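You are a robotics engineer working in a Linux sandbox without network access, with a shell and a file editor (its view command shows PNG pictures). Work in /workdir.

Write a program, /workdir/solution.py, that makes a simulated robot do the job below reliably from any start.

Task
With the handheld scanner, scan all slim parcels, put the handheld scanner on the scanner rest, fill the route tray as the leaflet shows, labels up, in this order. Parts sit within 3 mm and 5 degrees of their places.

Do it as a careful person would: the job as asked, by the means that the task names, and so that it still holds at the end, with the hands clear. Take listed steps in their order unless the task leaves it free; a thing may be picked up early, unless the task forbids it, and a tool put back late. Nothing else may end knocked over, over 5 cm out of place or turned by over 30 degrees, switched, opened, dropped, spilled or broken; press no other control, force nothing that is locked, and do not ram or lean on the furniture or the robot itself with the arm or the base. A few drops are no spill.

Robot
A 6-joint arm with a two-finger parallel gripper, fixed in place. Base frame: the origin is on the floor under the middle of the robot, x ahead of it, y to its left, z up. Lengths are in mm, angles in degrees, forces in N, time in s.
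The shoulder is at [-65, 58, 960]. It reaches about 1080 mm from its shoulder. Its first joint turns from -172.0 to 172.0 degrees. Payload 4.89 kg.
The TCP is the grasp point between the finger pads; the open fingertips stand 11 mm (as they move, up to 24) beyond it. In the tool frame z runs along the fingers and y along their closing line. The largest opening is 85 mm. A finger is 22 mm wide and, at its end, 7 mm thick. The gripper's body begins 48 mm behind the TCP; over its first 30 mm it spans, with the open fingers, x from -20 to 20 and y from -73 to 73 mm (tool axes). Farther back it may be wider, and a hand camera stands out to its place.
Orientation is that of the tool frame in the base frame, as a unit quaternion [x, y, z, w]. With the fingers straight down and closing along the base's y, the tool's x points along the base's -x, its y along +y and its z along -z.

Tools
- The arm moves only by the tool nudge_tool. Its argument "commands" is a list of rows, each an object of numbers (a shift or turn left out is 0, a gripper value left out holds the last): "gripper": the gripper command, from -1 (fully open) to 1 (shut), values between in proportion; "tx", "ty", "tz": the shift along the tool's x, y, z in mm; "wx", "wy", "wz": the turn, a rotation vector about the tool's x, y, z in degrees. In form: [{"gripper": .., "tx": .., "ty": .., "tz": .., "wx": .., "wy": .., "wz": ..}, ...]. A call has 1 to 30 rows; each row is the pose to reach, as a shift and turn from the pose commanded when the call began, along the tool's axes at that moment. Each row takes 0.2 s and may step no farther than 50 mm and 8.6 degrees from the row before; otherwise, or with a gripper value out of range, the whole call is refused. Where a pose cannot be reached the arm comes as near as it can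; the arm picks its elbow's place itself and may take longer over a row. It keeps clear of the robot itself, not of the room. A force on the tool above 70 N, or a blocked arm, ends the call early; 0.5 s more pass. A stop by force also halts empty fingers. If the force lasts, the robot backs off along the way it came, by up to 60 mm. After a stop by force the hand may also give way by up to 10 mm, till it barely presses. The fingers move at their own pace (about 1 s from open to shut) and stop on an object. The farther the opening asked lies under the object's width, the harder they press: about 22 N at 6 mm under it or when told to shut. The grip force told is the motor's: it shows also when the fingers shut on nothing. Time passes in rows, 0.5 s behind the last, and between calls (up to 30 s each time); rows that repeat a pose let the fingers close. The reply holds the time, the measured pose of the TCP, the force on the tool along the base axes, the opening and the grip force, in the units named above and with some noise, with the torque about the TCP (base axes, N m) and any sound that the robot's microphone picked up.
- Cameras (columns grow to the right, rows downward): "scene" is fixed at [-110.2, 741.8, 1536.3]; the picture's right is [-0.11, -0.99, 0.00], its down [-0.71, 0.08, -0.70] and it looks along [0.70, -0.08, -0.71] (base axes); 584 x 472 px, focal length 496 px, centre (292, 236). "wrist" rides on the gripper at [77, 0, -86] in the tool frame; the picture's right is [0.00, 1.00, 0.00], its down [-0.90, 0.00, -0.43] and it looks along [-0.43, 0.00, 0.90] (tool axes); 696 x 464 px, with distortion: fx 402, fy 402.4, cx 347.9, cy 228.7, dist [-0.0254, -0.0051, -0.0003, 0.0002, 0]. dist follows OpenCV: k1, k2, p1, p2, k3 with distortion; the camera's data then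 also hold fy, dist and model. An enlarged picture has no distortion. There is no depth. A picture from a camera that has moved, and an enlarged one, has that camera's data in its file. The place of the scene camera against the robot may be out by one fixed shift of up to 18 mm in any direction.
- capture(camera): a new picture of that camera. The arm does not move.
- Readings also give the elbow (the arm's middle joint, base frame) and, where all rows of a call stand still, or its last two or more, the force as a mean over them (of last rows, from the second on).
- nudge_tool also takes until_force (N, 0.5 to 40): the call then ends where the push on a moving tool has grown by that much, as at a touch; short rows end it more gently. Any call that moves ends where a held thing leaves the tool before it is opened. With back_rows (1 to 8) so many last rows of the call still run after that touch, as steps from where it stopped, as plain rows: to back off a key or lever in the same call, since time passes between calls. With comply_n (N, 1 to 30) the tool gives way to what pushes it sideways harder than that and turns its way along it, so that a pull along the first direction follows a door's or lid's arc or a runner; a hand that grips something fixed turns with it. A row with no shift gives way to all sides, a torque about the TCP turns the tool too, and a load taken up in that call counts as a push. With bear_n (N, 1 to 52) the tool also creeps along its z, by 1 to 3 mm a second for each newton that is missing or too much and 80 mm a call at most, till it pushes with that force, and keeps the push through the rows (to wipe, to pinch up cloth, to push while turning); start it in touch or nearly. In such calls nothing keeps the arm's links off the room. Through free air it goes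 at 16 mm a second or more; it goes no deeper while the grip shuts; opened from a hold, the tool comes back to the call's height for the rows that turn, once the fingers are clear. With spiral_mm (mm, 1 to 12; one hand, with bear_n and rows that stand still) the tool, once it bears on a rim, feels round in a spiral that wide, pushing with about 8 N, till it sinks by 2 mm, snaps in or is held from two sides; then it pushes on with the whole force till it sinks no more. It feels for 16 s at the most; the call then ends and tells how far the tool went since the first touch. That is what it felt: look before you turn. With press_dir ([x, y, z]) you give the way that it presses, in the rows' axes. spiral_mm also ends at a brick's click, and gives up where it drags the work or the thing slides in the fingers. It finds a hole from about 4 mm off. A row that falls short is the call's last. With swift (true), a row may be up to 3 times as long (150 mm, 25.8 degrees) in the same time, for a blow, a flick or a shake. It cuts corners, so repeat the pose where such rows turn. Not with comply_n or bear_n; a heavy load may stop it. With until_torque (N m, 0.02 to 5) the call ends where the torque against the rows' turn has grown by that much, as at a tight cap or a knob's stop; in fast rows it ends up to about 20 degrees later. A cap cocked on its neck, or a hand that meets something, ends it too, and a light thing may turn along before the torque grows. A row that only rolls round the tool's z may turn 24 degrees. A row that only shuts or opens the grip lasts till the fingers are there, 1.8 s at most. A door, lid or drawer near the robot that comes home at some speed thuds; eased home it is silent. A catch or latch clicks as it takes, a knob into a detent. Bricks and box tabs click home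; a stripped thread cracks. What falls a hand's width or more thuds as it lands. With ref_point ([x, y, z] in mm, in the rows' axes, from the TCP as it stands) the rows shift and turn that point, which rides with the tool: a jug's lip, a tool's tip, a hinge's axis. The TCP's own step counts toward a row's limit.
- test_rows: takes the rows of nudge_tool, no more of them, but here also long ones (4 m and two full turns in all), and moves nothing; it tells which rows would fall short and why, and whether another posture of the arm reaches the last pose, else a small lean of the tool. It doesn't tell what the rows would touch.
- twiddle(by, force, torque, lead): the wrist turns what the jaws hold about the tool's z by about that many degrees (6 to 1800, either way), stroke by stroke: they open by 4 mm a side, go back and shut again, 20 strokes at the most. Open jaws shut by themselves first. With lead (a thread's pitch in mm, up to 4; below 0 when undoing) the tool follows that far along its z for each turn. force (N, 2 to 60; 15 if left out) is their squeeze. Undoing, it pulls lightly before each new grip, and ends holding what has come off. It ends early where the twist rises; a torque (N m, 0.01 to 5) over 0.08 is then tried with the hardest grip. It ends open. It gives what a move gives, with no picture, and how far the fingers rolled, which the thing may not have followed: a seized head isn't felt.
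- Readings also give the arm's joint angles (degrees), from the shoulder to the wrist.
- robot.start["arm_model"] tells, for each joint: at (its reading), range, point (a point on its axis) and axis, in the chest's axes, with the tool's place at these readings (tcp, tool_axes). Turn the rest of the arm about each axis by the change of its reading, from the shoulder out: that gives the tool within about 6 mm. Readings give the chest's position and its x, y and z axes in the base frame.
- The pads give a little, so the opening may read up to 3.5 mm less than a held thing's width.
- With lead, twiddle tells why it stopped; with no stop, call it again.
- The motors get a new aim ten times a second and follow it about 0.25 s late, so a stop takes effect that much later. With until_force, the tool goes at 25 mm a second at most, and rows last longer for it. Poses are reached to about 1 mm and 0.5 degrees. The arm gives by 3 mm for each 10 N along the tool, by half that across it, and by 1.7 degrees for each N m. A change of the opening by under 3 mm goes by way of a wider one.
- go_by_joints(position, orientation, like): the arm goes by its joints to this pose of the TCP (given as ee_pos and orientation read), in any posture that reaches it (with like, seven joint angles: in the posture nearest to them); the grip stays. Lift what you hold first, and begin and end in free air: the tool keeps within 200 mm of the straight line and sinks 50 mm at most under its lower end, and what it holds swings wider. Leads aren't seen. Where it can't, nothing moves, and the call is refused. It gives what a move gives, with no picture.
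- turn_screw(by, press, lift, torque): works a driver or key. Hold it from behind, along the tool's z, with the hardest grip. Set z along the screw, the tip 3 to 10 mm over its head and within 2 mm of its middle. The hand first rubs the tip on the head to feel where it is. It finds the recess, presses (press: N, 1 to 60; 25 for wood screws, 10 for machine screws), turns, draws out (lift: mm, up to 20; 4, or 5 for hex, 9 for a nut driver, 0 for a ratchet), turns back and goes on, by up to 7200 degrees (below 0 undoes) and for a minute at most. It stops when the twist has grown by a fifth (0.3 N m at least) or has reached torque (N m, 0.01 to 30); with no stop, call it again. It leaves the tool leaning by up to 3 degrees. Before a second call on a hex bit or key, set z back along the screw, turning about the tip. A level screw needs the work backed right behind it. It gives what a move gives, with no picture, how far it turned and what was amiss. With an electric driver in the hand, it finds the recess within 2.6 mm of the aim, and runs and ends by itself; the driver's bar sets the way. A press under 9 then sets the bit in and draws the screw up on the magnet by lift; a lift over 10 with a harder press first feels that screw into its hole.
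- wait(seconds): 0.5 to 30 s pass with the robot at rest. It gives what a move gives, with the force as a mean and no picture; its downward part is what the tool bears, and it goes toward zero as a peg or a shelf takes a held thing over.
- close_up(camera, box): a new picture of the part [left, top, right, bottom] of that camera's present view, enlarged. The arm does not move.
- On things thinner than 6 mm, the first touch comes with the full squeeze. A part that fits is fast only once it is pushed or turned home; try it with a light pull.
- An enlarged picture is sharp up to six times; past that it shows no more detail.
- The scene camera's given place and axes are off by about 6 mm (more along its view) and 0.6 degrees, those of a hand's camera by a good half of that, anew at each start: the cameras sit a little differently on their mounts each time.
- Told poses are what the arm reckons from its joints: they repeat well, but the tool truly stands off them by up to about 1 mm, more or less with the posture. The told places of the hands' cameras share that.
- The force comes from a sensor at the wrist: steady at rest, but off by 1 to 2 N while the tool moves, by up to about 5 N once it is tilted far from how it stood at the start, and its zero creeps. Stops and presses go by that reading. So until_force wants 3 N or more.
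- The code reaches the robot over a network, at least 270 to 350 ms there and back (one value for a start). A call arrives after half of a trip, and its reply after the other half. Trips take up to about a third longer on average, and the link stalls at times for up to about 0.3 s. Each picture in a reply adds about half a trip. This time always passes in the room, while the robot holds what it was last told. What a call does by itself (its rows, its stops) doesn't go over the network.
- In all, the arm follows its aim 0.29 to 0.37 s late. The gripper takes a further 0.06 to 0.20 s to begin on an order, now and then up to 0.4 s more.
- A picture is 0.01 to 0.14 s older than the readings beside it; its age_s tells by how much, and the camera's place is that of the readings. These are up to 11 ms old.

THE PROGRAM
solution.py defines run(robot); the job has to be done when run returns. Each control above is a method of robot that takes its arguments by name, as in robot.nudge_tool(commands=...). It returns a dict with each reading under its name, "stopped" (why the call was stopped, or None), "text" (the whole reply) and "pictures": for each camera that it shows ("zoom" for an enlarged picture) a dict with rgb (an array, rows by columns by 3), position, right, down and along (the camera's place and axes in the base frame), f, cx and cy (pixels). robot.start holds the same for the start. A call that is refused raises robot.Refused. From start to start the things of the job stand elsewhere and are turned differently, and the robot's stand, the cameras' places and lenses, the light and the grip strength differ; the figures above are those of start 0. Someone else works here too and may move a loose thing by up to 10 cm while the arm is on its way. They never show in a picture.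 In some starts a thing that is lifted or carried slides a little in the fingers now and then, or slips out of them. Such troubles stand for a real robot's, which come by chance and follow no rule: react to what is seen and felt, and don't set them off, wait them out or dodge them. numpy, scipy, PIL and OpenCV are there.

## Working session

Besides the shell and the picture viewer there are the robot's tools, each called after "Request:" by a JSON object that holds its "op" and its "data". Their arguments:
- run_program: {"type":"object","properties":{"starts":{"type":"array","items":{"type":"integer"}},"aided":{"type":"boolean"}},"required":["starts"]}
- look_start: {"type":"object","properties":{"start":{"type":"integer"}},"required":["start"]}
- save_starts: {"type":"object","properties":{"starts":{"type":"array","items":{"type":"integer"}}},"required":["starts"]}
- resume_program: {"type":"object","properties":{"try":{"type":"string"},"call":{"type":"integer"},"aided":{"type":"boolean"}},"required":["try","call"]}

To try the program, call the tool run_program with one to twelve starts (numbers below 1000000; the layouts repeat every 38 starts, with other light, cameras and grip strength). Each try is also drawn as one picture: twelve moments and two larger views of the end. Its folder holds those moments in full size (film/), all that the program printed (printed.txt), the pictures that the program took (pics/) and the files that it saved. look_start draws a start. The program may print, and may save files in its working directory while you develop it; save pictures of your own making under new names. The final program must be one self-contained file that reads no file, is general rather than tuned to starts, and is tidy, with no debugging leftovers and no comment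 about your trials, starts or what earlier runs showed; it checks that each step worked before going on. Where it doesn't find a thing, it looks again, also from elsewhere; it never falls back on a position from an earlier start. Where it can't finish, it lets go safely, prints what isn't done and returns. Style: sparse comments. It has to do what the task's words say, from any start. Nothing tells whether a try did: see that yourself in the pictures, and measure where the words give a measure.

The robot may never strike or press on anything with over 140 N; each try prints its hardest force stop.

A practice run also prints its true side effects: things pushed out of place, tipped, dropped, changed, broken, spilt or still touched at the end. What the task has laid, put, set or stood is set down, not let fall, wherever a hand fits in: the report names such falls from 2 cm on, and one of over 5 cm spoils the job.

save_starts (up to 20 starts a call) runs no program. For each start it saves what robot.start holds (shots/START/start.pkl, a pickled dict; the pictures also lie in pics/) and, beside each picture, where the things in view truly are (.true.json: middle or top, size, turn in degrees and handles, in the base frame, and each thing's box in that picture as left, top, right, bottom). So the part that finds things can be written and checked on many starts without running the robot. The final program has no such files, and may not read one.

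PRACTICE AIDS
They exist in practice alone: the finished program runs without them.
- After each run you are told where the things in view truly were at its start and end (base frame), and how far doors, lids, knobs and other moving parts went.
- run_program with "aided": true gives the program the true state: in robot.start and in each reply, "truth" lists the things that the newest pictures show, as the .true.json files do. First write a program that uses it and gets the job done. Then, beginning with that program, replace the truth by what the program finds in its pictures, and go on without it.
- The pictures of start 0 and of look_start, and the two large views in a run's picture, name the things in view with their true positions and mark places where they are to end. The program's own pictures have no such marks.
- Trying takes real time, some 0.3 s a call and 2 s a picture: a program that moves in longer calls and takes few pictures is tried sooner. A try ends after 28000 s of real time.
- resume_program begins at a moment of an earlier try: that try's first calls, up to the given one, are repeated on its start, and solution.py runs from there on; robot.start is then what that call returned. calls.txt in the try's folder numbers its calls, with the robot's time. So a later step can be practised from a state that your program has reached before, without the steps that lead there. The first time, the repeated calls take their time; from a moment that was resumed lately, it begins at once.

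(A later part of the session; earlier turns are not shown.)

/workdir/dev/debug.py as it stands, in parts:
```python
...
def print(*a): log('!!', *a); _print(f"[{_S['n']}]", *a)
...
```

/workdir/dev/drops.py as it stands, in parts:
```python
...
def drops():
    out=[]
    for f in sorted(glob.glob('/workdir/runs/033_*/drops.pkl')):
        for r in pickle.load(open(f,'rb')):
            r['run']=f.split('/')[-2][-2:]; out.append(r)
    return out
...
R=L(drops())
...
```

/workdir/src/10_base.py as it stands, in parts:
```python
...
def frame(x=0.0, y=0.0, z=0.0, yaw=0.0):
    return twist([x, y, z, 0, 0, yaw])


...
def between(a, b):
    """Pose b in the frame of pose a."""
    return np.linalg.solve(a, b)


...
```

```bash
cd /workdir && cat src/40_job.py
```

```text
# ---------------------------------------------------------------- the job

Task = namedtuple("Task", "thing grips place")
CRUISE = DESK + 92
ATTEMPTS = 8


class Place(namedtuple("Place", "holder local")):
    """A pose that goes along with a holder or, without one, is fixed."""

    @property
    def pose(self):
        return self.holder.pose @ self.local if self.holder else self.local


def make_grip(thing, depth, offset=0.0, tilt=0.0, side=0.0, askew=0.0):
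    """The tool in a thing's frame: fingertips `depth` below the top and `offset` from the middle,
    the hand tilted along the length or askew across it."""
    tip = frame(offset, 0, 11 * np.sin(np.radians(tilt)) - depth)
    return tip @ roll(askew) @ frame(yaw=side) @ DOWN @ pitch(tilt) @ frame(z=-fingertip(thing.size[1]))


def grips_for(thing, depths, offsets, tilts, askews=(0,)):
    """All these grips from both sides, the plainest first."""
    options = sorted(product(depths, offsets, tilts, (0, 180), askews), key=lambda o: (
        (depths[0] - o[0]) / 3 + abs(o[1]) / 10 + abs(o[2] - tilts[0]) / 12 + abs(o[4]) / 2.5))
    return [make_grip(thing, *option) for option in options]


class Job:
    def __init__(self, robot):
        self.robot, self.arm = robot, Arm(robot)
        self.tray, self.stand = Tray("route tray", TRAY), Stand("stand", BOARD)
        self.scanner = Scanner("scanner", SCANNER)
        self.dividers = [Divider(f"divider {n + 1}", DIVIDER) for n in range(len(SLOTS))]
        self.card = Card("route card", CARD)
        self.parcels = [Parcel(code) for code in PARCELS]
        self.stand.parts = {divider: frame(*spot, DIVIDER[2] + 0.7) for divider, spot in zip(self.dividers, DIVIDER_RACK)}
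        self.stand.parts[self.card] = frame(*CARD_RACK, CARD[2] + 0.7)
        self.load = self.held = self.origin = self.way = None
        self.scanned = set()

    # -------- getting about

    def travel(self, goal, opening=None):
        """Goes high enough and by way of the tray's middle line, away from what stands at the back.
        The fingers take their opening up there, clear of everything."""
        arm, above, ends = self.arm, [], []
        if near(arm.pose, goal, 30, 10) and (opening is None or abs(opening - arm.opening) < 3):
            return arm.move(goal)
        hanging = hand_points(min(arm.opening, opening or FULL_OPENING))
        if self.load:
            hanging = np.vstack([hanging, apply(self.held, self.load.hull())])
        for pose in (arm.pose, goal):
            behind = max(0.0, between(self.tray.pose, pose)[1, 3])
            rise = max(0.0, CRUISE - apply(pose, hanging)[:, 2].min())
            above.append(raised(pose, rise))
            ends.append(frame(*(-behind * self.tray.pose[:2, 1])) @ above[-1])
        path = [drawn_in(above[0]), *swing(*ends), drawn_in(above[1])]
        if behind > 135:
            arm.move(*path[:-1])
            if arm.feel(path[-1], 5.0, 6.0) > 3:
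                arm.move(path[-2], step=10)
                raise Trouble("the way is blocked")
            path = path[-1:]
        arm.move(*path, *[goal] * int(rise < 4))
        if opening is not None:
            arm.grip(opening)
        if rise >= 4 and arm.feel(goal, 5.0, 8.0) > 3:
            self.check_stop()
            arm.move(path[-1], step=10)
            raise Trouble("the way down is blocked")

    def tool_for(self, pose):
        return pose @ np.linalg.inv(self.held)

    def view_over(self, spot, height=340.0):
        """A wide view of the desk round a point given in the tray's frame."""
        goal = self.tray.pose @ frame(spot[0], spot[1] - height / 4, height, 90) @ DOWN
        self.travel(drawn_in(goal))
        view = self.arm.view()
        if self.load:
            view.hide(apply(self.arm.pose @ self.held, self.load.hull()))
        return view

    # -------- finding

    def holder_of(self, thing):
        return next((holder for holder in (self.tray, self.stand) if thing in holder.parts), None)

    def file(self, thing):
        """Notes in which holder a thing lies, if in any."""
        for holder in (self.tray, self.stand):
            holder.parts.pop(thing, None)
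            if holder.pose is not None and np.all(np.abs(between(holder.pose, thing.pose)[:2, 3]) < (140, 128)):
                holder.parts[thing] = between(holder.pose, thing.pose)

    def spot_in(self, view, thing, spot):
        """Looks for a thing in a picture, round a point given in the tray's frame."""
        if isinstance(thing, Sheet):
            for other in (self.card, *self.dividers):
                if other is not thing:
                    view.hide(apply(other.pose, other.hull()))
        found = thing.find(view, [self.tray.pose @ frame(*spot, level - TRAY_FLOOR) for level in thing.levels()])
        if found and not isinstance(thing, Holder):
            self.file(thing)
        return found

    def locate(self, thing, hint=None):
        """Looks for a thing where it was last seen or is to be expected, then all over the desk."""
        holder = self.holder_of(thing)
        if holder:
            self.locate(holder)
            del holder.parts[thing]
        x, y = between(self.tray.pose, thing.pose)[:2, 3] if hint is None else hint
        spots = sorted(product(range(-450, 451, 150), (-80, 35)), key=lambda spot: np.hypot(spot[0] - x, spot[1] - y))
        for spot in [(x, min(y, 35))] + spots:
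            view = self.view_over(spot)
            if self.spot_in(view, thing, spot):
                if isinstance(thing, Parcel):
                    self.update_parcels(view, spot, thing)
                return view
        raise Trouble(f"the {thing.name} was not found")

    def update_parcels(self, view, spot, found):
        for parcel in self.parcels:
            if parcel is not found and not self.holder_of(parcel) and (parcel.pose is None or not parcel.track(view)):
                self.spot_in(view, parcel, spot)

    def find_tray(self):
        for _ in range(3):
            scene = View(self.robot.capture(camera="scene")["pictures"]["scene"])
            for _, pose in self.tray.candidates(scene, frame(550, 350, TRAY_FLOOR), 600, range(0, 180, 6))[:3]:
                outward = pose[:2, 3] - ARM_ROOT[:2]
                if not 350 < np.linalg.norm(outward) < 1000:
                    continue
                self.tray.pose = pose if outward @ pose[:2, 1] > 0 else pose @ frame(yaw=180)
                view = self.view_over((0, 0), 390)
                if self.tray.find(view, [self.tray.pose], FREE):
                    self.tray.pose = self.tray.facing(view, self.tray.pose)
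                    return
        raise Trouble("the route tray was not found")

    def calibrate_camera(self):
        """Finds the tray and, from four views of it, how the camera really sits on the hand."""
        for _ in range(3):
            self.find_tray()
            views, poses = [], []
            for turn, x, height in ((-140, -40, 190), (-50, 40, 110), (50, -40, 190), (140, 40, 110)):
                above = self.tray.pose @ frame(x, -20, height) @ DOWN
                self.travel(drawn_in(frame(*above[:3, 3], posture(above)[1] + turn) @ DOWN))
                views.append(self.arm.view())
                start = next((pose for _, pose in self.tray.candidates(views[-1], self.tray.pose, 30)), self.tray.pose)
                poses.append(fit(views[-1:], start, self.tray.edges, FREE, (10.0, 5.0, 3.0)).pose)
            mount, pose = calibrate(views, poses, self.tray.pose, self.tray.labels())
            checks = [fit([view], pose, self.tray.edges) for view in views]
            if all(check.share > 0.6 and near(check.pose, pose, 1.5, 0.5) for check in checks):
                self.arm.mount, self.tray.pose = mount, pose
                return
        raise Trouble("the hand camera could not be calibrated")

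    def survey(self):
        self.calibrate_camera()
        for parcel in self.parcels:
            if parcel.pose is None:
                self.locate(parcel, (-330, 0))
        view = self.locate(self.stand, (350, -30))
        rest = (between(self.tray.pose, self.stand.pose) @ frame(*REST))[:2, 3]
        if not self.spot_in(view, self.scanner, rest):
            self.locate(self.scanner, rest)

    # -------- taking and setting down

    def solids(self, without):
        things, holders = [self.scanner, self.card, *self.dividers, *self.parcels], (self.tray, self.stand)
        return ([(thing.pose, thing.size) for thing in things if thing is not without]
                + [(raised(holder.pose, -1), holder.size) for holder in holders] + [(frame(z=DESK - 1), (9999, 9999, 99))]
                + [(holder.pose @ place, size) for holder in holders for place, size in holder.fixtures])

    def choose(self, thing, grips, place):
        """The first grip and way in that the arm reaches with the hand clear of the other things."""
        hand, solids = hand_points(thing.opening), self.solids(thing)
        for margin, way, grip in product((2.5, 0.0), thing.ways_in(place.local), grips):
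            tools = (thing.pose @ grip, place.holder.pose @ way @ grip)
            if all(map(reachable, [thing.hover(grip), *tools, *(raised(tool, thing.lift) for tool in tools)])):
                points = np.vstack([apply(tool, hand) for tool in tools])
                if all(box_distance(points, *solid).min() > margin for solid in solids):
                    return grip, way
        raise Trouble("no grip is within reach")

    def look_at(self, thing):
        """Measures a thing near the hand, and the holder that it lies in."""
        view, holder = self.arm.view(), self.holder_of(thing)
        if holder:
            holder.track(view)
        if not thing.track(view):
            return False
        self.file(thing)
        return True

    def approach(self, thing, grips, place):
        """Brings the open hand over a thing, ready for a grip that suits the place."""
        for _ in range(3):
            planned = thing.pose
            grip, self.way = self.choose(thing, grips, place)
            self.travel(thing.hover(grip), thing.opening)
            if not self.look_at(thing):
                self.locate(thing)
            elif near(planned, thing.pose, 10, 5):
                return grip
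        raise Trouble("it is not where it was seen")

    def take(self, thing, grip):
        arm, seen = self.arm, thing.pose
        goal, hover = seen @ grip, thing.hover(grip)
        arm.settle(hover)
        if arm.feel(goal, 5.0, 5.0) > 2.5 or not thing.track(arm.view(), free=FLAT) or not near(seen, thing.pose, 2.5, 3):
            arm.move(hover)
            raise Trouble("the fingers did not get round it")
        along, _, up = between(arm.pose @ np.linalg.inv(grip), seen)[:3, 3]
        arm.grip(0)
        if arm.opening > thing.size[1] + 3:
            arm.grip(thing.opening)
            arm.move(hover)
            raise Trouble("the fingers caught something else")
        source = self.holder_of(thing)
        self.origin = Place(source, source.parts.pop(thing)) if source else Place(None, seen)
        self.load, self.held = thing, np.linalg.inv(grip) @ frame(along, 0, up)
        arm.move(raised(arm.aim, 6), raised(goal, thing.lift), step=12)
        self.check_hold()

    def holds(self):
        return self.arm.opening > max(1.2, self.load.size[1] - 6)

    def check_hold(self):
        """Measures how the load sits in the fingers; returns the view of what lies round it."""
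        arm, thing = self.arm, self.load
        view = arm.view()
        if not self.holds() or not thing.track_in_hand(view, arm.pose @ self.held):
            raise Trouble("it has slipped")
        self.held = between(arm.pose, thing.pose)
        view.hide(apply(thing.pose, thing.hull()))
        return view

    def carry_over(self, place):
        """Brings the load over a place, checking on both."""
        def hover():
            return raised(self.tool_for(place.pose), self.load.lift)

        for _ in range(4):
            self.travel(hover())
            if not place.holder.track(self.check_hold()):
                self.locate(place.holder)
            elif near(self.arm.pose, hover(), 15, 5):
                return
        raise Trouble(f"the {place.holder.name} is not where it was seen")

    def lower(self, target):
        """Brings the load down to just over a pose without a touch; returns the pose that let it in."""
        arm, thing = self.arm, self.load
        hover = raised(self.tool_for(target), thing.lift)
        arm.settle(hover)
        for shift in thing.tries:
            aim = target @ frame(*shift)
            if all(arm.feel(self.tool_for(aim @ frame(z=height)), step) <= 2.5 for height, step in thing.descent):
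                return aim
            self.check_stop()
            arm.move(raised(arm.pose, 12), step=6)
        arm.move(hover, step=10)
        raise Trouble("it met something on the way down")

    def set_down(self, target):
        """Lowers the load until it rests, and lets go."""
        arm, thing = self.arm, self.load
        hover, below = raised(self.tool_for(target), thing.lift), self.tool_for(target @ frame(z=-30))
        if arm.feel(below, 2.0, 6.0) > 31.5:
            self.check_stop()
            arm.feel(below, 2.0, 10.0)
        arm.grip(thing.opening)
        self.load, thing.pose = None, target
        arm.move(raised(arm.aim, 20), hover, step=15)

    def check_stop(self):
        if "left the tool" in (self.arm.stopped or ""):
            raise Trouble("it has slipped out")

    def deliver(self, place):
        thing, way = self.load, Place(place.holder, self.way)
        self.carry_over(way)
        self.set_down(self.lower(way.pose))
        thing.pose = place.holder.pose @ frame(*place.local[:3, 3], yaw_of(self.way))
        self.file(thing)
        if not self.look_at(thing):
            raise Trouble("it is not seen in its place")

    def put_back(self):
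        """Sets the load down where it was taken from, however it hangs in the fingers."""
        thing, origin = self.load, self.origin
        hover = raised(self.tool_for(origin.pose), thing.lift)
        self.travel(hover)
        self.arm.settle(hover)
        self.set_down(origin.pose)
        self.file(thing)

    def recover(self, thing):
        """After a hitch: goes on with a load that is seen in the fingers, or else looks for the thing anew."""
        arm = self.arm
        if self.load:
            arm.grip(0)
            if not self.holds():
                thing.pose, self.load = arm.pose @ self.held, None
                arm.grip(FULL_OPENING)
            elif isinstance(thing, Sheet) or not thing.track_in_hand(arm.view(), arm.pose @ self.held):
                self.put_back()
            else:
                self.held = between(arm.pose, thing.pose)
                return
        self.locate(thing)

    def persist(self, thing, attempt, failure):
        """Repeats an attempt until it tells of success."""
        hitch = False
        for _ in range(ATTEMPTS):
            try:
                if hitch:
                    self.recover(thing)
                hitch = False
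                if attempt():
                    return
            except Trouble as trouble:
                print(f"{thing.name}: {trouble}")
                hitch = True
        raise Trouble(failure)

    def put(self, thing, grips, place):
        def attempt():
            if not self.load:
                grip = self.approach(thing, grips, place)
                if thing.sits_at(place.pose):
                    return True
                self.take(thing, grip)
            self.deliver(place)
            return thing.sits_at(place.pose)

        self.persist(thing, attempt, f"the {thing.name} could not be put in its place")

    def arrange(self, tasks):
        for task in tasks:
            self.put(*task)
        self.inspect(tasks)

    def inspect(self, tasks):
        """Looks from above whether the things of one holder are still in their places, and mends what is not."""
        view = self.locate(tasks[0].place.holder)
        amiss = [task for task in tasks if not (task.thing.track(view, free=FLAT)
                                                and task.thing.sits_at(task.place.pose, 2.0))]
        for task in amiss:
            self.put(*task)

    def stand_clear(self):
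        """Sets down whatever is held and raises the hand."""
        arm = self.arm
        if self.load and self.holds():
            with suppress(Trouble):
                self.put_back()
        if self.load and self.holds():
            arm.feel(raised(arm.pose, DESK - arm.pose[2, 3]), 5.0, 6.0)
            arm.grip(self.load.opening)
        arm.follow([drawn_in(raised(arm.pose, max(0.0, CRUISE + 150 - arm.pose[2, 3])))], 20.0)

    # -------- the steps

    def scanner_task(self, holder, local):
        return Task(self.scanner, grips_for(self.scanner, (17, 12), (-14, -30, -46), (0, 15, 30)), Place(holder, frame(*local)))

    def aim_at(self, parcel):
        """Brings the beam down on a label, flat at first so that it reads no other; returns the code read."""
        label, along_row = parcel.pose[:3, 3], yaw_of(self.tray.pose) + 180
        for (slope, distance), turn in product(((52, 120), (47, 160), (43, 200), (41, 250)), (0, -30, -55, -75)):
            poses = [frame(*label, along_row + turn) @ pitch(angle) @ frame(-distance - SCANNER[0] / 2, 0, 9)
                     for angle in np.linspace(20, slope, 4)]
            if all(reachable(self.tool_for(pose)) for pose in poses):
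                self.travel(self.tool_for(poses[0]))
                self.arm.move(*map(self.tool_for, poses[1:]), step=20)
                view = self.arm.view()
                self.scanner.track(view, [self.arm.pose @ self.held], GRIPPED)
                return self.scanner.shown_code(view)
        raise Trouble("its label is out of reach")

    def scan(self, parcel):
        """The side keys give one read for each grip. The scanner is regripped in the empty tray,
        whose wall keeps the beam off the labels of other parcels."""
        scanner, _, parking = task = self.scanner_task(self.tray, PARKING)
        if self.load or not near(parking.pose, scanner.pose, 8, 5):
            self.put(*task)
        if parcel.code not in self.scanned:
            self.take(scanner, self.approach(scanner, [make_grip(scanner, 17, 18.5, 35, 180)], parking))
            self.scanned.add(self.aim_at(parcel))
            self.deliver(parking)
        if parcel.code not in self.scanned:
            self.locate(parcel)
        return parcel.code in self.scanned

    def scan_parcels(self):
        for parcel in self.parcels:
            self.persist(self.scanner, partial(self.scan, parcel), f"the {parcel.name} could not be scanned")

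    def return_scanner(self):
        self.put(*self.scanner_task(self.stand, REST))

    def insert_dividers(self):
        self.arrange([Task(divider, grips_for(divider, (15, 9), (0, -27, 27, -37, 37), (20, 35)),
                           Place(self.tray, frame(*slot, DIVIDER[2]))) for divider, slot in zip(self.dividers, SLOTS)])

    def insert_card(self):
        pocket = Place(self.tray, frame(*POCKET, TRAY_DEPTH - POCKET_DEPTH + CARD[2]))
        self.put(self.card, grips_for(self.card, (38, 22), (0,), (20, 35)), pocket)

    def place_parcels(self):
        tasks = []
        for parcel in self.parcels:
            depth = min(24, parcel.size[2] - TRAY_DEPTH - 4)
            grips = grips_for(parcel, (depth, depth - 4), (0, -12, 12, -24, 24), (0, 12, 24, 35), (0, -4, 4, -8, 8, -12, 12))
            tasks.append(Task(parcel, grips, Place(self.tray, frame(*parcel.kind.cell, parcel.size[2]))))
        self.arrange(tasks)

    def check_scanner(self):
        self.inspect([self.scanner_task(self.stand, REST)])


def run(robot):
    job = Job(robot)
    steps = [("find the things", job.survey), ("scan the parcels", job.scan_parcels),
             ("put the scanner on its rest", job.return_scanner), ("insert the dividers", job.insert_dividers),
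             ("insert the route card", job.insert_card), ("put the parcels in the tray", job.place_parcels),
             ("check that the scanner is still on its rest", job.check_scanner)]
    for number, (_, step) in enumerate(steps):
        try:
            step()
        except (Trouble, robot.Refused) as trouble:
            print(f"Stopped: {trouble}. Not done: " + "; ".join(name for name, _ in steps[number:]) + ".")
            break
    job.stand_clear()
```

```bash
cd /workdir && cat tmp/b.py dev/drops.py dev/x_drop.py dev/debug.py dev/noscan.py dev/sub.py dev/ld.py
```

```text
exec(open('/workdir/dev/drops.py').read())
K=[int(a) for a in sys.argv[1]]
def cands(v,around):
    pat=[(0,0,157,27,BLUE),(0,0,137,12,PAPER)]
    return [p for s,p in search(v,around,160,np.arange(-90,90,4),pat,2.5,whiteness) if s>0.45]
def stood(view,pose,size,heights,lean):
    eye=view.pose[:3,3]
    rays=apply(pose,[(-size[0]/2,0,0),(size[0]/2,0,0)])-eye
    a,b=eye+rays*((DESK+np.array(heights)-eye[2])/rays[:,2])[:,None]
    d=b-a
    return frame(*(a+b)/2,np.degrees(np.arctan2(d[1],d[0])))@pitch(-np.degrees(np.arctan2(d[2],np.hypot(*d[:2]))))@roll(lean)@frame(z=size[2]/2)
for i,r in enumerate(R):
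    if 'card' in r['name']: continue
    t=r['truth']; V=[hidden(r,k) for k in K]; v=V[0]; T=r['tray']; x,y=between(T,r['guess'])[:2,3]; t0=time.time()
    model=lambda eye: silhouette(DIVIDER,eye,PAPER,BLUE)
    res=[]
    for p in cands(v,T@frame(x,min(y,35),30)):
        if np.linalg.norm(v.project(p[:3,3])-v.project(np.array(t['centre'])))>30 and len(sys.argv)<3: continue
        for hs,lean in (((21,21),0),((23,57),0),((57,23),0),((8,8),90),((8,42),90),((42,8),90),((38,38),90)):
            f=fit(V,stood(v,p,DIVIDER,hs,lean),model,FREE,WIDE); res.append((f,hs,lean))
    res.sort(key=lambda e:-e[0].score*(e[0].share>0))
    out=''
    for f,hs,lean in res[:2]:
        e=apply(f.pose,[0,0,-15])-t['centre']
        out+=f" | {hs} {lean} sh {f.share:.2f} n {f.count} sc {f.score} e {np.round(e,1)} tilt {np.degrees(np.arccos(abs(f.pose[2,2]))):.0f}"
    good=sum(np.linalg.norm(apply(f.pose,[0,0,-15])-t['centre'])<3 for f,_,_ in res)
    print(i,int(t['tilt']),good,' '.join(out.split()),round(time.time()-t0,1))
exec(open('/workdir/dev/ld.py').read())
def drops():
    out=[]
    for f in sorted(glob.glob('/workdir/runs/033_*/drops.pkl')):
        for r in pickle.load(open(f,'rb')):
            r['run']=f.split('/')[-2][-2:]; out.append(r)
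    return out
def dview(r,k):
    v=View(r['views'][k][0],r['mount']); v.hide_hand(tool_of(v),85); return v
def truth_of(r,k=-1):
    "the true record of the dropped thing: the one that the others do not account for"
    key='card' if 'card' in r['name'] else 'divider'
    T=[t for t in r['views'][k][1] if key in t['name']]
    if key=='card': return T[0] if T else None
    old=[t for q in R if q['run']==r['run'] and q is not r and R.index(q)<R.index(r) and 'div' in q['name'] for t in [q.get('truth')] if t]
    known=[apply(p,[0,0,-15]) for n,(p,h) in r['others'].items() if 'div' in n and n!=r['name'] and p[2,3]>700]+[np.array(t['centre']) for t in old]
    T=[t for t in T if all(np.linalg.norm(np.array(t['centre'])-k)>4 for k in known)] or T
    return min(T,key=lambda t:np.linalg.norm(np.array(t['centre'][:2])-r['guess'][:2,3]))
class L(list):
    def index(s,x): return [i for i,y in enumerate(s) if y is x][0]
R=L(drops())
for r in R: r['truth']=truth_of(r)
def hidden(r,k):
    "a view with the other sheets hidden, also those dropped earlier"
    v=dview(r,k); key='card' if 'card' in r['name'] else 'divider'
    if key=='divider':
        for n,(p,h) in r['others'].items():
            if 'div' in n and n!=r['name'] and p[2,3]>700: v.hide(apply(p,Divider('d',DIVIDER).hull()))
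    return v
def sheet_of(r):
    th=Card('route card',CARD) if 'card' in r['name'] else Divider('divider',DIVIDER); th.pose=r['guess']; return th
# lets sheets fall part of the way along the carry and records views of where they land
import pickle
Job.scan_parcels = lambda self: None
Job.return_scanner = lambda self: None
Job.place_parcels = lambda self: None
Job.check_scanner = lambda self: None
Job.inspect = lambda self, tasks: None
ATTEMPTS = 2
class Dropped(Exception): pass
def drop(self, place, rng):
    arm, th = self.arm, self.load
    goal = raised(self.tool_for(place.pose), th.lift)
    log_rows = []
    follow = arm.follow
    def cut(goals, step, **o):
        poses, start = [], arm.aim
        for g in goals:
            turn = np.linalg.norm(untwist(between(start, g))[3:])
            count = int(np.ceil(max(np.linalg.norm(g[:3, 3] - start[:3, 3]) / step, turn / 7, 1e-3)))
            poses += [blend(start, g, (k + 1) / count) for k in range(count)]; start = g
        n = int(rng.integers(3, max(4, min(len(poses) - 1, 24))))
        rows = [dict(zip(("tx", "ty", "tz", "wx", "wy", "wz"), untwist(between(arm.aim, p)).tolist())) for p in poses[:n + 2]]
        rows[n]['gripper'] = 0.6
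        arm.take(arm.robot.nudge_tool(commands=rows)); arm.aim = arm.pose
        log(f'  DROP {th.name} row {n}/{len(poses)}')
        raise Dropped
    arm.follow = cut
    try: self.travel(goal)
    finally: del arm.follow
_carry = Job.carry_over
_rng = None
def carry_over(self, place):
    global _rng
    if _rng is None: _rng = np.random.default_rng(int(self.tray.pose[0, 3] * 1000))
    if isinstance(self.load, Card) or _rng.random() < DROP_SHARE: drop(self, place, _rng)
    return _carry(self, place)
Job.carry_over = carry_over
DROP_SHARE = 0.6
_put = Job.put
_data = []
def put(self, thing, grips, place):
    try: _put(self, thing, grips, place)
    except Trouble as t: log('  gave up', t)
    except Dropped:
        arm = self.arm
        thing.pose, self.load = arm.pose @ self.held, None
        arm.grip(85)
        x, y = between(self.tray.pose, thing.pose)[:2, 3]
        rec = dict(name=thing.name, guess=thing.pose, tray=self.tray.pose, stand=self.stand.pose, mount=arm.mount, views=[],
                   others={t.name: (t.pose, self.holder_of(t) and self.holder_of(t).name) for t in (*self.dividers, self.card, self.scanner, *self.parcels)})
        for spot, h in (((x, min(y, 35)), 340), ((x + 20, min(y, 35) - 70), 230), ((x - 20, min(y, 35) + 70), 230)):
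            self.travel(drawn_in(self.tray.pose @ frame(spot[0], spot[1] - h / 4, h, 90) @ DOWN))
            r = self.robot.capture(camera='wrist'); _S['n'] += 1
            rec['views'].append((r['pictures']['wrist'], r.get('truth')))
        _data.append(rec); pickle.dump(_data, open('drops.pkl', 'wb'))
        thing.pose = raised(thing.pose, -300)
Job.put = put


# ================= development only =================
import time as _time
np.set_printoptions(precision=2, suppress=True, linewidth=200)
_S = dict(clock=0, truth={}, n=-2, shots=0)
_print = print
_log = open('log.txt', 'w')
def log(*a): _print(*a, file=_log, flush=True)
def print(*a): log('!!', *a); _print(f"[{_S['n']}]", *a)
_View = View.__init__
def _vinit(self, picture, mount=np.eye(4)):
    _S['n'] += 1; _View(self, picture, mount)
View.__init__ = _vinit
_take = Arm.take
def take(self, reply):
    _S['clock'] = reply['clock']; _S['n'] += 1; _S['reply'] = reply
    if reply['stopped']: log(f"      [{_S['n']} t={reply['clock']:.0f}] STOP {reply['stopped'][:52]} F={np.array(reply['wrist_force'])} at {np.array(reply['ee_pos'])} w={reply['width']}")
    for l in reply['text'].split('\n'):
        if 'heard' in l and 'click' not in l or 'short' in l: log(f"      [{_S['n']} t={reply['clock']:.0f}] {l}")
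    return _take(self, reply)
Arm.take = take
def _xyz(T): return np.r_[T[:3, 3], yaw_of(T)]
_fit = fit
def fit(view, pose, model, free=FLAT, reaches=(6.0, 3.0, 1.5)):
    r = _fit(view, pose, model, free, reaches); _S.setdefault('fits', []).append((pose, r)); return r
_track = Thing.track
def track(self, view, starts=None, free=None, reaches=(6.0, 3.0, 1.5)):
    _S['fits'] = []
    ok = _track(self, view, starts, free, reaches)
    if not _S['fits']: return ok
    p0, r = min(_S['fits'], key=lambda f: np.linalg.norm(f[1].pose[:3, 3] - self.pose[:3, 3]) if ok else -f[1].count)
    if len(_S['fits']) > 1 and self.pose is not None and near(_S['fits'][0][0], r.pose, 25, 20): p0 = _S['fits'][0][0]
    log(f"    [{_S['n']}] track {self.name} {'ok' if ok else 'FAIL'} d={untwist(between(p0, r.pose))} share={r.share:.2f} n={r.count} at {_xyz(r.pose)}")
    return ok
Thing.track = track
_feel = Arm.feel
def feel(self, goal, step, force=4.0):
    d = _feel(self, goal, step, force)
    log(f"    [{_S['n']}] feel step {step} left {between(frame(*goal[:3,3]), self.pose)[:3,3]} F={np.array(_S['reply']['wrist_force'])} w={self.opening}")
    return d
Arm.feel = feel
_grip = Arm.grip
def grip(self, opening):
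    _grip(self, opening)
    if opening == 0: log(f"    [{_S['n']}] shut w={self.opening} f={_S['reply']['finger_force']}")
Arm.grip = grip
def _wrap(cls, name, show):
    f = getattr(cls, name)
    def g(self, *a, **k):
        r = f(self, *a, **k); log(f"  [{_S['n']} t={_S['clock']:.0f}] {name}: {show(self, a, r)}"); return r
    setattr(cls, name, g)
_wrap(Job, 'calibrate_camera', lambda s, a, r: f"{untwist(s.arm.mount)} tray {_xyz(s.tray.pose)}")
_wrap(Job, 'choose', lambda s, a, r: f"{a[0].name} grip {r[0][:3,3]} z {r[0][:3,2]} x {r[0][0,0]:.1f} place {untwist(r[1])}")
_wrap(Job, 'aim_at', lambda s, a, r: f"{a[0].code} -> {r}")
_sits = Thing.sits_at
def sits_at(self, place, leeway=1.0):
    r = _sits(self, place, leeway)
    if near(place, self.pose, 30, 999): log(f"  [{_S['n']} t={_S['clock']:.0f}] sits: {self.name} {r} {untwist(between(place, self.pose))}")
    return r
Thing.sits_at = sits_at
Job.scan_parcels = lambda self: None
Job.return_scanner = lambda self: None
ATTEMPTS = 3
def sub(p,pairs):
    s=open(p).read()
    for a,b in pairs:
        assert a in s,a
        s=s.replace(a,b)
    open(p,'w').write(s)
import json, glob, pickle, sys, time
sys.path.insert(0,'/workdir')
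from mont import mont
for _f in sorted(glob.glob('/workdir/src/*.py')): exec(open(_f).read())
np.set_printoptions(precision=2,suppress=True,linewidth=200)
def load(path):
    d=json.load(open(path[:-4]+'.json')); d={k:(np.array(v) if isinstance(v,list) else v) for k,v in d.items()}
    d['rgb']=cv2.imread(path)[:,:,::-1].copy(); return d
def xyz(T): return np.r_[T[:3,3],yaw_of(T)]
def tool_of(v):
    C=np.eye(4); C[:3,:3]=np.array([[0,1,0],[-.9024,0,-.4309],[-.4309,0,.9024]]).T; C[:3,3]=76.7,0,-86.4
    return v.told@np.linalg.inv(C)
def bgr(im,gain=1): return np.clip(im*gain,0,255).astype(np.uint8)[:,:,::-1].copy()
def overlay(v,items,s=1):
    im=bgr(v.rgb); im[v.clear==0]//=2
    im=cv2.resize(im,None,fx=s,fy=s,interpolation=cv2.INTER_CUBIC)
    for T,model in items:
        for u in (v.project(apply(T,model(between(T,v.pose)[:3,3]).points))+.5)*s-.5:
            cv2.circle(im,(int(round(u[0])),int(round(u[1]))),1 if s>1 else 0,(0,0,255),-1)
    return im
def truths(s): return json.load(open(f'/workdir/shots/{s}/pics/000_scene.true.json'))['things']
def pic(run,call):
    "the picture file taken by a call"
    D=rdir(run)
    caps=[int(l.split()[0]) for l in open(D+'/calls.txt') if 'capture' in l or 'close_up' in l]
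    fs=sorted(f for f in glob.glob(D+'/pics/*.png') if not f.split('/')[-1].startswith('000'))
    fs.sort(key=lambda f:int(f.split('/')[-1].split('_')[0]))
    return fs[caps.index(call)]
def mount_of(run):
    import re
    l=[l for l in open(rdir(run)+'/log.txt') if 'calibrate_camera' in l][0]
    return twist([float(x) for x in re.findall(r': \[(.*?)\]',l)[0].split()])
def view_of(run,call,w=None):
    v=View(load(pic(run,call)),mount_of(run))
    if w is not None: v.hide_hand(tool_of(v),w)
    return v
def marks(v,pose,model,reach=1.5,s=1,gain=1):
    e=model(between(pose,v.pose)[:3,3]); seen,found,px,ac=find_edges(v,pose,e,reach)
    u=v.project(apply(pose,e.points)); r=np.abs(((u-px)*ac).sum(1))
    im=bgr(v.rgb,gain); im[v.clear==0]=im[v.clear==0]*0.6; im=cv2.resize(im,None,fx=s,fy=s,interpolation=cv2.INTER_CUBIC)
    for a,se,fo,rr in zip(u,seen,found,r):
        if se: cv2.circle(im,tuple(np.round((a+.5)*s-.5).astype(int)),1,(0,255,0) if fo and rr<.8 else (0,255,255) if fo else (0,0,255),-1)
    return im
def rdir(run): return f'/workdir/runs/{run}' if isinstance(run,str) else glob.glob(f'/workdir/runs/{run:03d}_*')[0]
```

```bash
cd /workdir && cat dev/j0.py dev/feas.py dev/check.py dev/slips.py lg dev/resume.py; ls runs | tail -20; ls runs/033_start* | head -30
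```

```text
exec(open('/workdir/dev/ld.py').read())
def job0(stand,tray):
    j=Job.__new__(Job)
    j.tray, j.stand = Tray("route tray", TRAY), Stand("stand", BOARD)
    j.scanner = Scanner("scanner", SCANNER)
    j.dividers = [Divider(f"divider {n + 1}", DIVIDER) for n in range(len(SLOTS))]
    j.card = Card("route card", CARD); j.parcels=[]
    j.stand.parts = {divider: frame(*spot, DIVIDER[2] + 0.7) for divider, spot in zip(j.dividers, DIVIDER_RACK)}
    j.stand.parts[j.card] = frame(*CARD_RACK, CARD[2] + 0.7); j.stand.parts[j.scanner]=frame(*REST)
    j.stand.shift_to(stand); j.tray.pose=tray
    return j
exec(open('/workdir/dev/j0.py').read())
def layouts(n,seed=0):
    lay=pickle.load(open('/workdir/tmp/lay.pkl','rb')); rng=np.random.default_rng(seed)
    out=[(k,frame(*t),frame(*s)) for k,(t,s) in sorted(lay.items())]
    for i in range(n):
        t=lay[rng.choice(list(lay))][0].copy(); t[:2]+=rng.choice([-35,0,0,35],2)
        T=frame(*t); out.append((f'r{i}',T,T@frame(rng.uniform(310,400),rng.uniform(-62,-26),2,rng.uniform(-10,10))))
    return out
# summary of a batch from logs: hitches and seat errors
import glob,re,sys,numpy as np
for D in sorted(glob.glob('/workdir/runs/'+sys.argv[1])):
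    L=open(D+'/log.txt').read().split('\n'); last={}; low=[]
    for l in L:
        m=re.search(r'sits: (.*?) (True|False) \[(.*?)\]',l)
        if m: last[m[1]]=(m[2],np.array(m[3].split(),float))
        m=re.search(r'\[(\d+)\] track (.*?) (ok|FAIL) d=.* share=(\S+) n=(\d+)',l)
        if m and (m[3]=='FAIL' or float(m[4])<.6): low.append(f'{m[1]}:{m[2].replace("parcel ","")}{"!" if m[3]=="FAIL" else ""}={m[4]}')
    reads=[l.split('aim_at: ')[1] for l in L if 'aim_at' in l]
    print(D.split('/')[-1],'parts',len(last),'bad',[k for k,v in last.items() if v[0]!='True'],'reads',sum(r.split(' -> ')[0]==r.split(' -> ')[1] for r in reads),'/',len(reads),'max xy %.1f'%max([np.hypot(*v[1][:2]) for k,v in last.items() if 'parcel' in k] or [0]))
    print('    ',' '.join(low[:14]))
import glob,re,sys,numpy as np
for D in sorted(glob.glob('/workdir/runs/'+sys.argv[1])):
    try: L=open(D+'/log.txt').read().split('\n')
    except: continue
    held=False; out=[]
    for l in L:
        m=re.search(r'\[(\d+)\] shut w=([\d.]+)',l)
        if m and float(m[2])>1: held=True; c0=int(m[1])
        if 'left the tool' in l and 'STOP' in l: out.append(f'  OUT +{int(re.search(r"[(\d+)".replace("[","\\[",1),l)[1])-c0} '+' '.join(l.split())[:130]); held=False
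        if 'feel step 2.0' in l: held=False
        m=re.search(r'\[(\d+)\] track (scanner|parcel \S+|divider \d|route card) (ok|FAIL) d=\[(.*?)\] share=(\S+)',l)
        if m and held:
            d=np.array(m[4].split(),float)
            if np.abs(d).max()>1.8 or m[3]=='FAIL': out.append(f'  slide +{int(m[1])-c0} '+' '.join(l.split())[:120])
    print(D.split('/')[-1]); print('\n'.join(out[:8]))
#!/bin/sh
# lg run from to
grep -v "FAIL.*share=0.0" runs/$1/log.txt | awk -v a=$2 -v b=$3 '{ if (match($0,/\[[0-9]+/)) { s=substr($0,RSTART+1,RLENGTH-1)+0; if ($0 !~ /^!!/) n=s } if (n>=a && n<=b) print }' | sed 's/  */ /g; s/stopped in //; s/the force on the tool changed by.*F=/touch F=/' | cut -c1-190
# lets the whole program start from a resumed moment
_run = run
def run(robot):
    st = dict(robot.start)
    if 'wrist' not in st.get('pictures', {}):
        st = robot.wait(seconds=0.5); st['pictures'] = robot.capture(camera='wrist')['pictures']
    class R:
        start = st; Refused = robot.Refused
        def __getattr__(s, n): return getattr(robot, n)
    _run(R())
032_start10
032_start14
032_start15
032_start16
032_start17
032_start18
032_start2
032_start7
033_start38
033_start39
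033_start40
033_start41
033_start42
033_start43
033_start46
033_start47
033_start48
033_start51
033_start53
033_start54
runs/033_start38:
calls.txt
drops.pkl
film
film.png
log.txt
pics
printed.txt
solution.py

runs/033_start39:
calls.txt
drops.pkl
film
film.png
log.txt
pics
printed.txt
solution.py

runs/033_start40:
calls.txt
drops.pkl
film
film.png
log.txt
pics
printed.txt
solution.py
```

```bash
cd /workdir && cat > tmp/c.py <<'E'
exec(open('/workdir/dev/drops.py').read())
for i,r in enumerate(R):
    if 'card' in r['name']:
        t=r['truth']; print(i,r['run'],{k:(np.round(v,0).tolist() if not isinstance(v,str) else v) for k,v in t.items() if k in('centre','tilt','turn','size')} if t else None, between(r['tray'],frame(*t['centre']))[:3,3].round() if t else None)
print(R[0]['truth'])
E
python3 tmp/c.py
```

```text
3 38 {'centre': [709.0, 554.0, 757.0], 'size': [70.0, 3.0, 75.0], 'tilt': 90} [73. 46.  1.]
6 39 {'centre': [617.0, 444.0, 791.0], 'size': [70.0, 3.0, 75.0], 'tilt': 90} [40.  1. 35.]
9 40 {'centre': [703.0, 414.0, 757.0], 'size': [70.0, 3.0, 75.0], 'tilt': 90} [69. 41.  1.]
14 42 {'centre': [561.0, 555.0, 757.0], 'size': [70.0, 3.0, 75.0], 'tilt': 90} [-78. -16.   1.]
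19 43 {'centre': [828.0, 144.0, 797.0], 'size': [70.0, 3.0, 75.0], 'tilt': 2} [252.   1.  41.]
22 46 {'centre': [716.0, 397.0, 785.0], 'size': [70.0, 3.0, 75.0], 'tilt': 90} [193.  -2.  29.]
27 47 {'centre': [625.0, 509.0, 791.0], 'size': [70.0, 3.0, 75.0], 'tilt': 90} [49.  3. 35.]
30 48 {'centre': [805.0, 352.0, 799.0], 'size': [70.0, 3.0, 75.0], 'tilt': 27} [239. -18.  43.]
33 51 {'centre': [580.0, 540.0, 757.0], 'size': [70.0, 3.0, 75.0], 'tilt': 90} [-55.  38.   1.]
37 53 {'centre': [756.0, 440.0, 757.0], 'size': [70.0, 3.0, 75.0], 'tilt': 90} [91. -0.  1.]
40 54 {'centre': [725.0, 339.0, 757.0], 'size': [70.0, 3.0, 75.0], 'tilt': 81} [185.  62.   1.]
{'name': 'white divider', 'centre': [592.0, 586.0, 793.0], 'size': [137.0, 4.0, 30.0], 'yaw': -47.0, 'tilt': 19, 'foot_top_z': [756.0, 829.0]}
```

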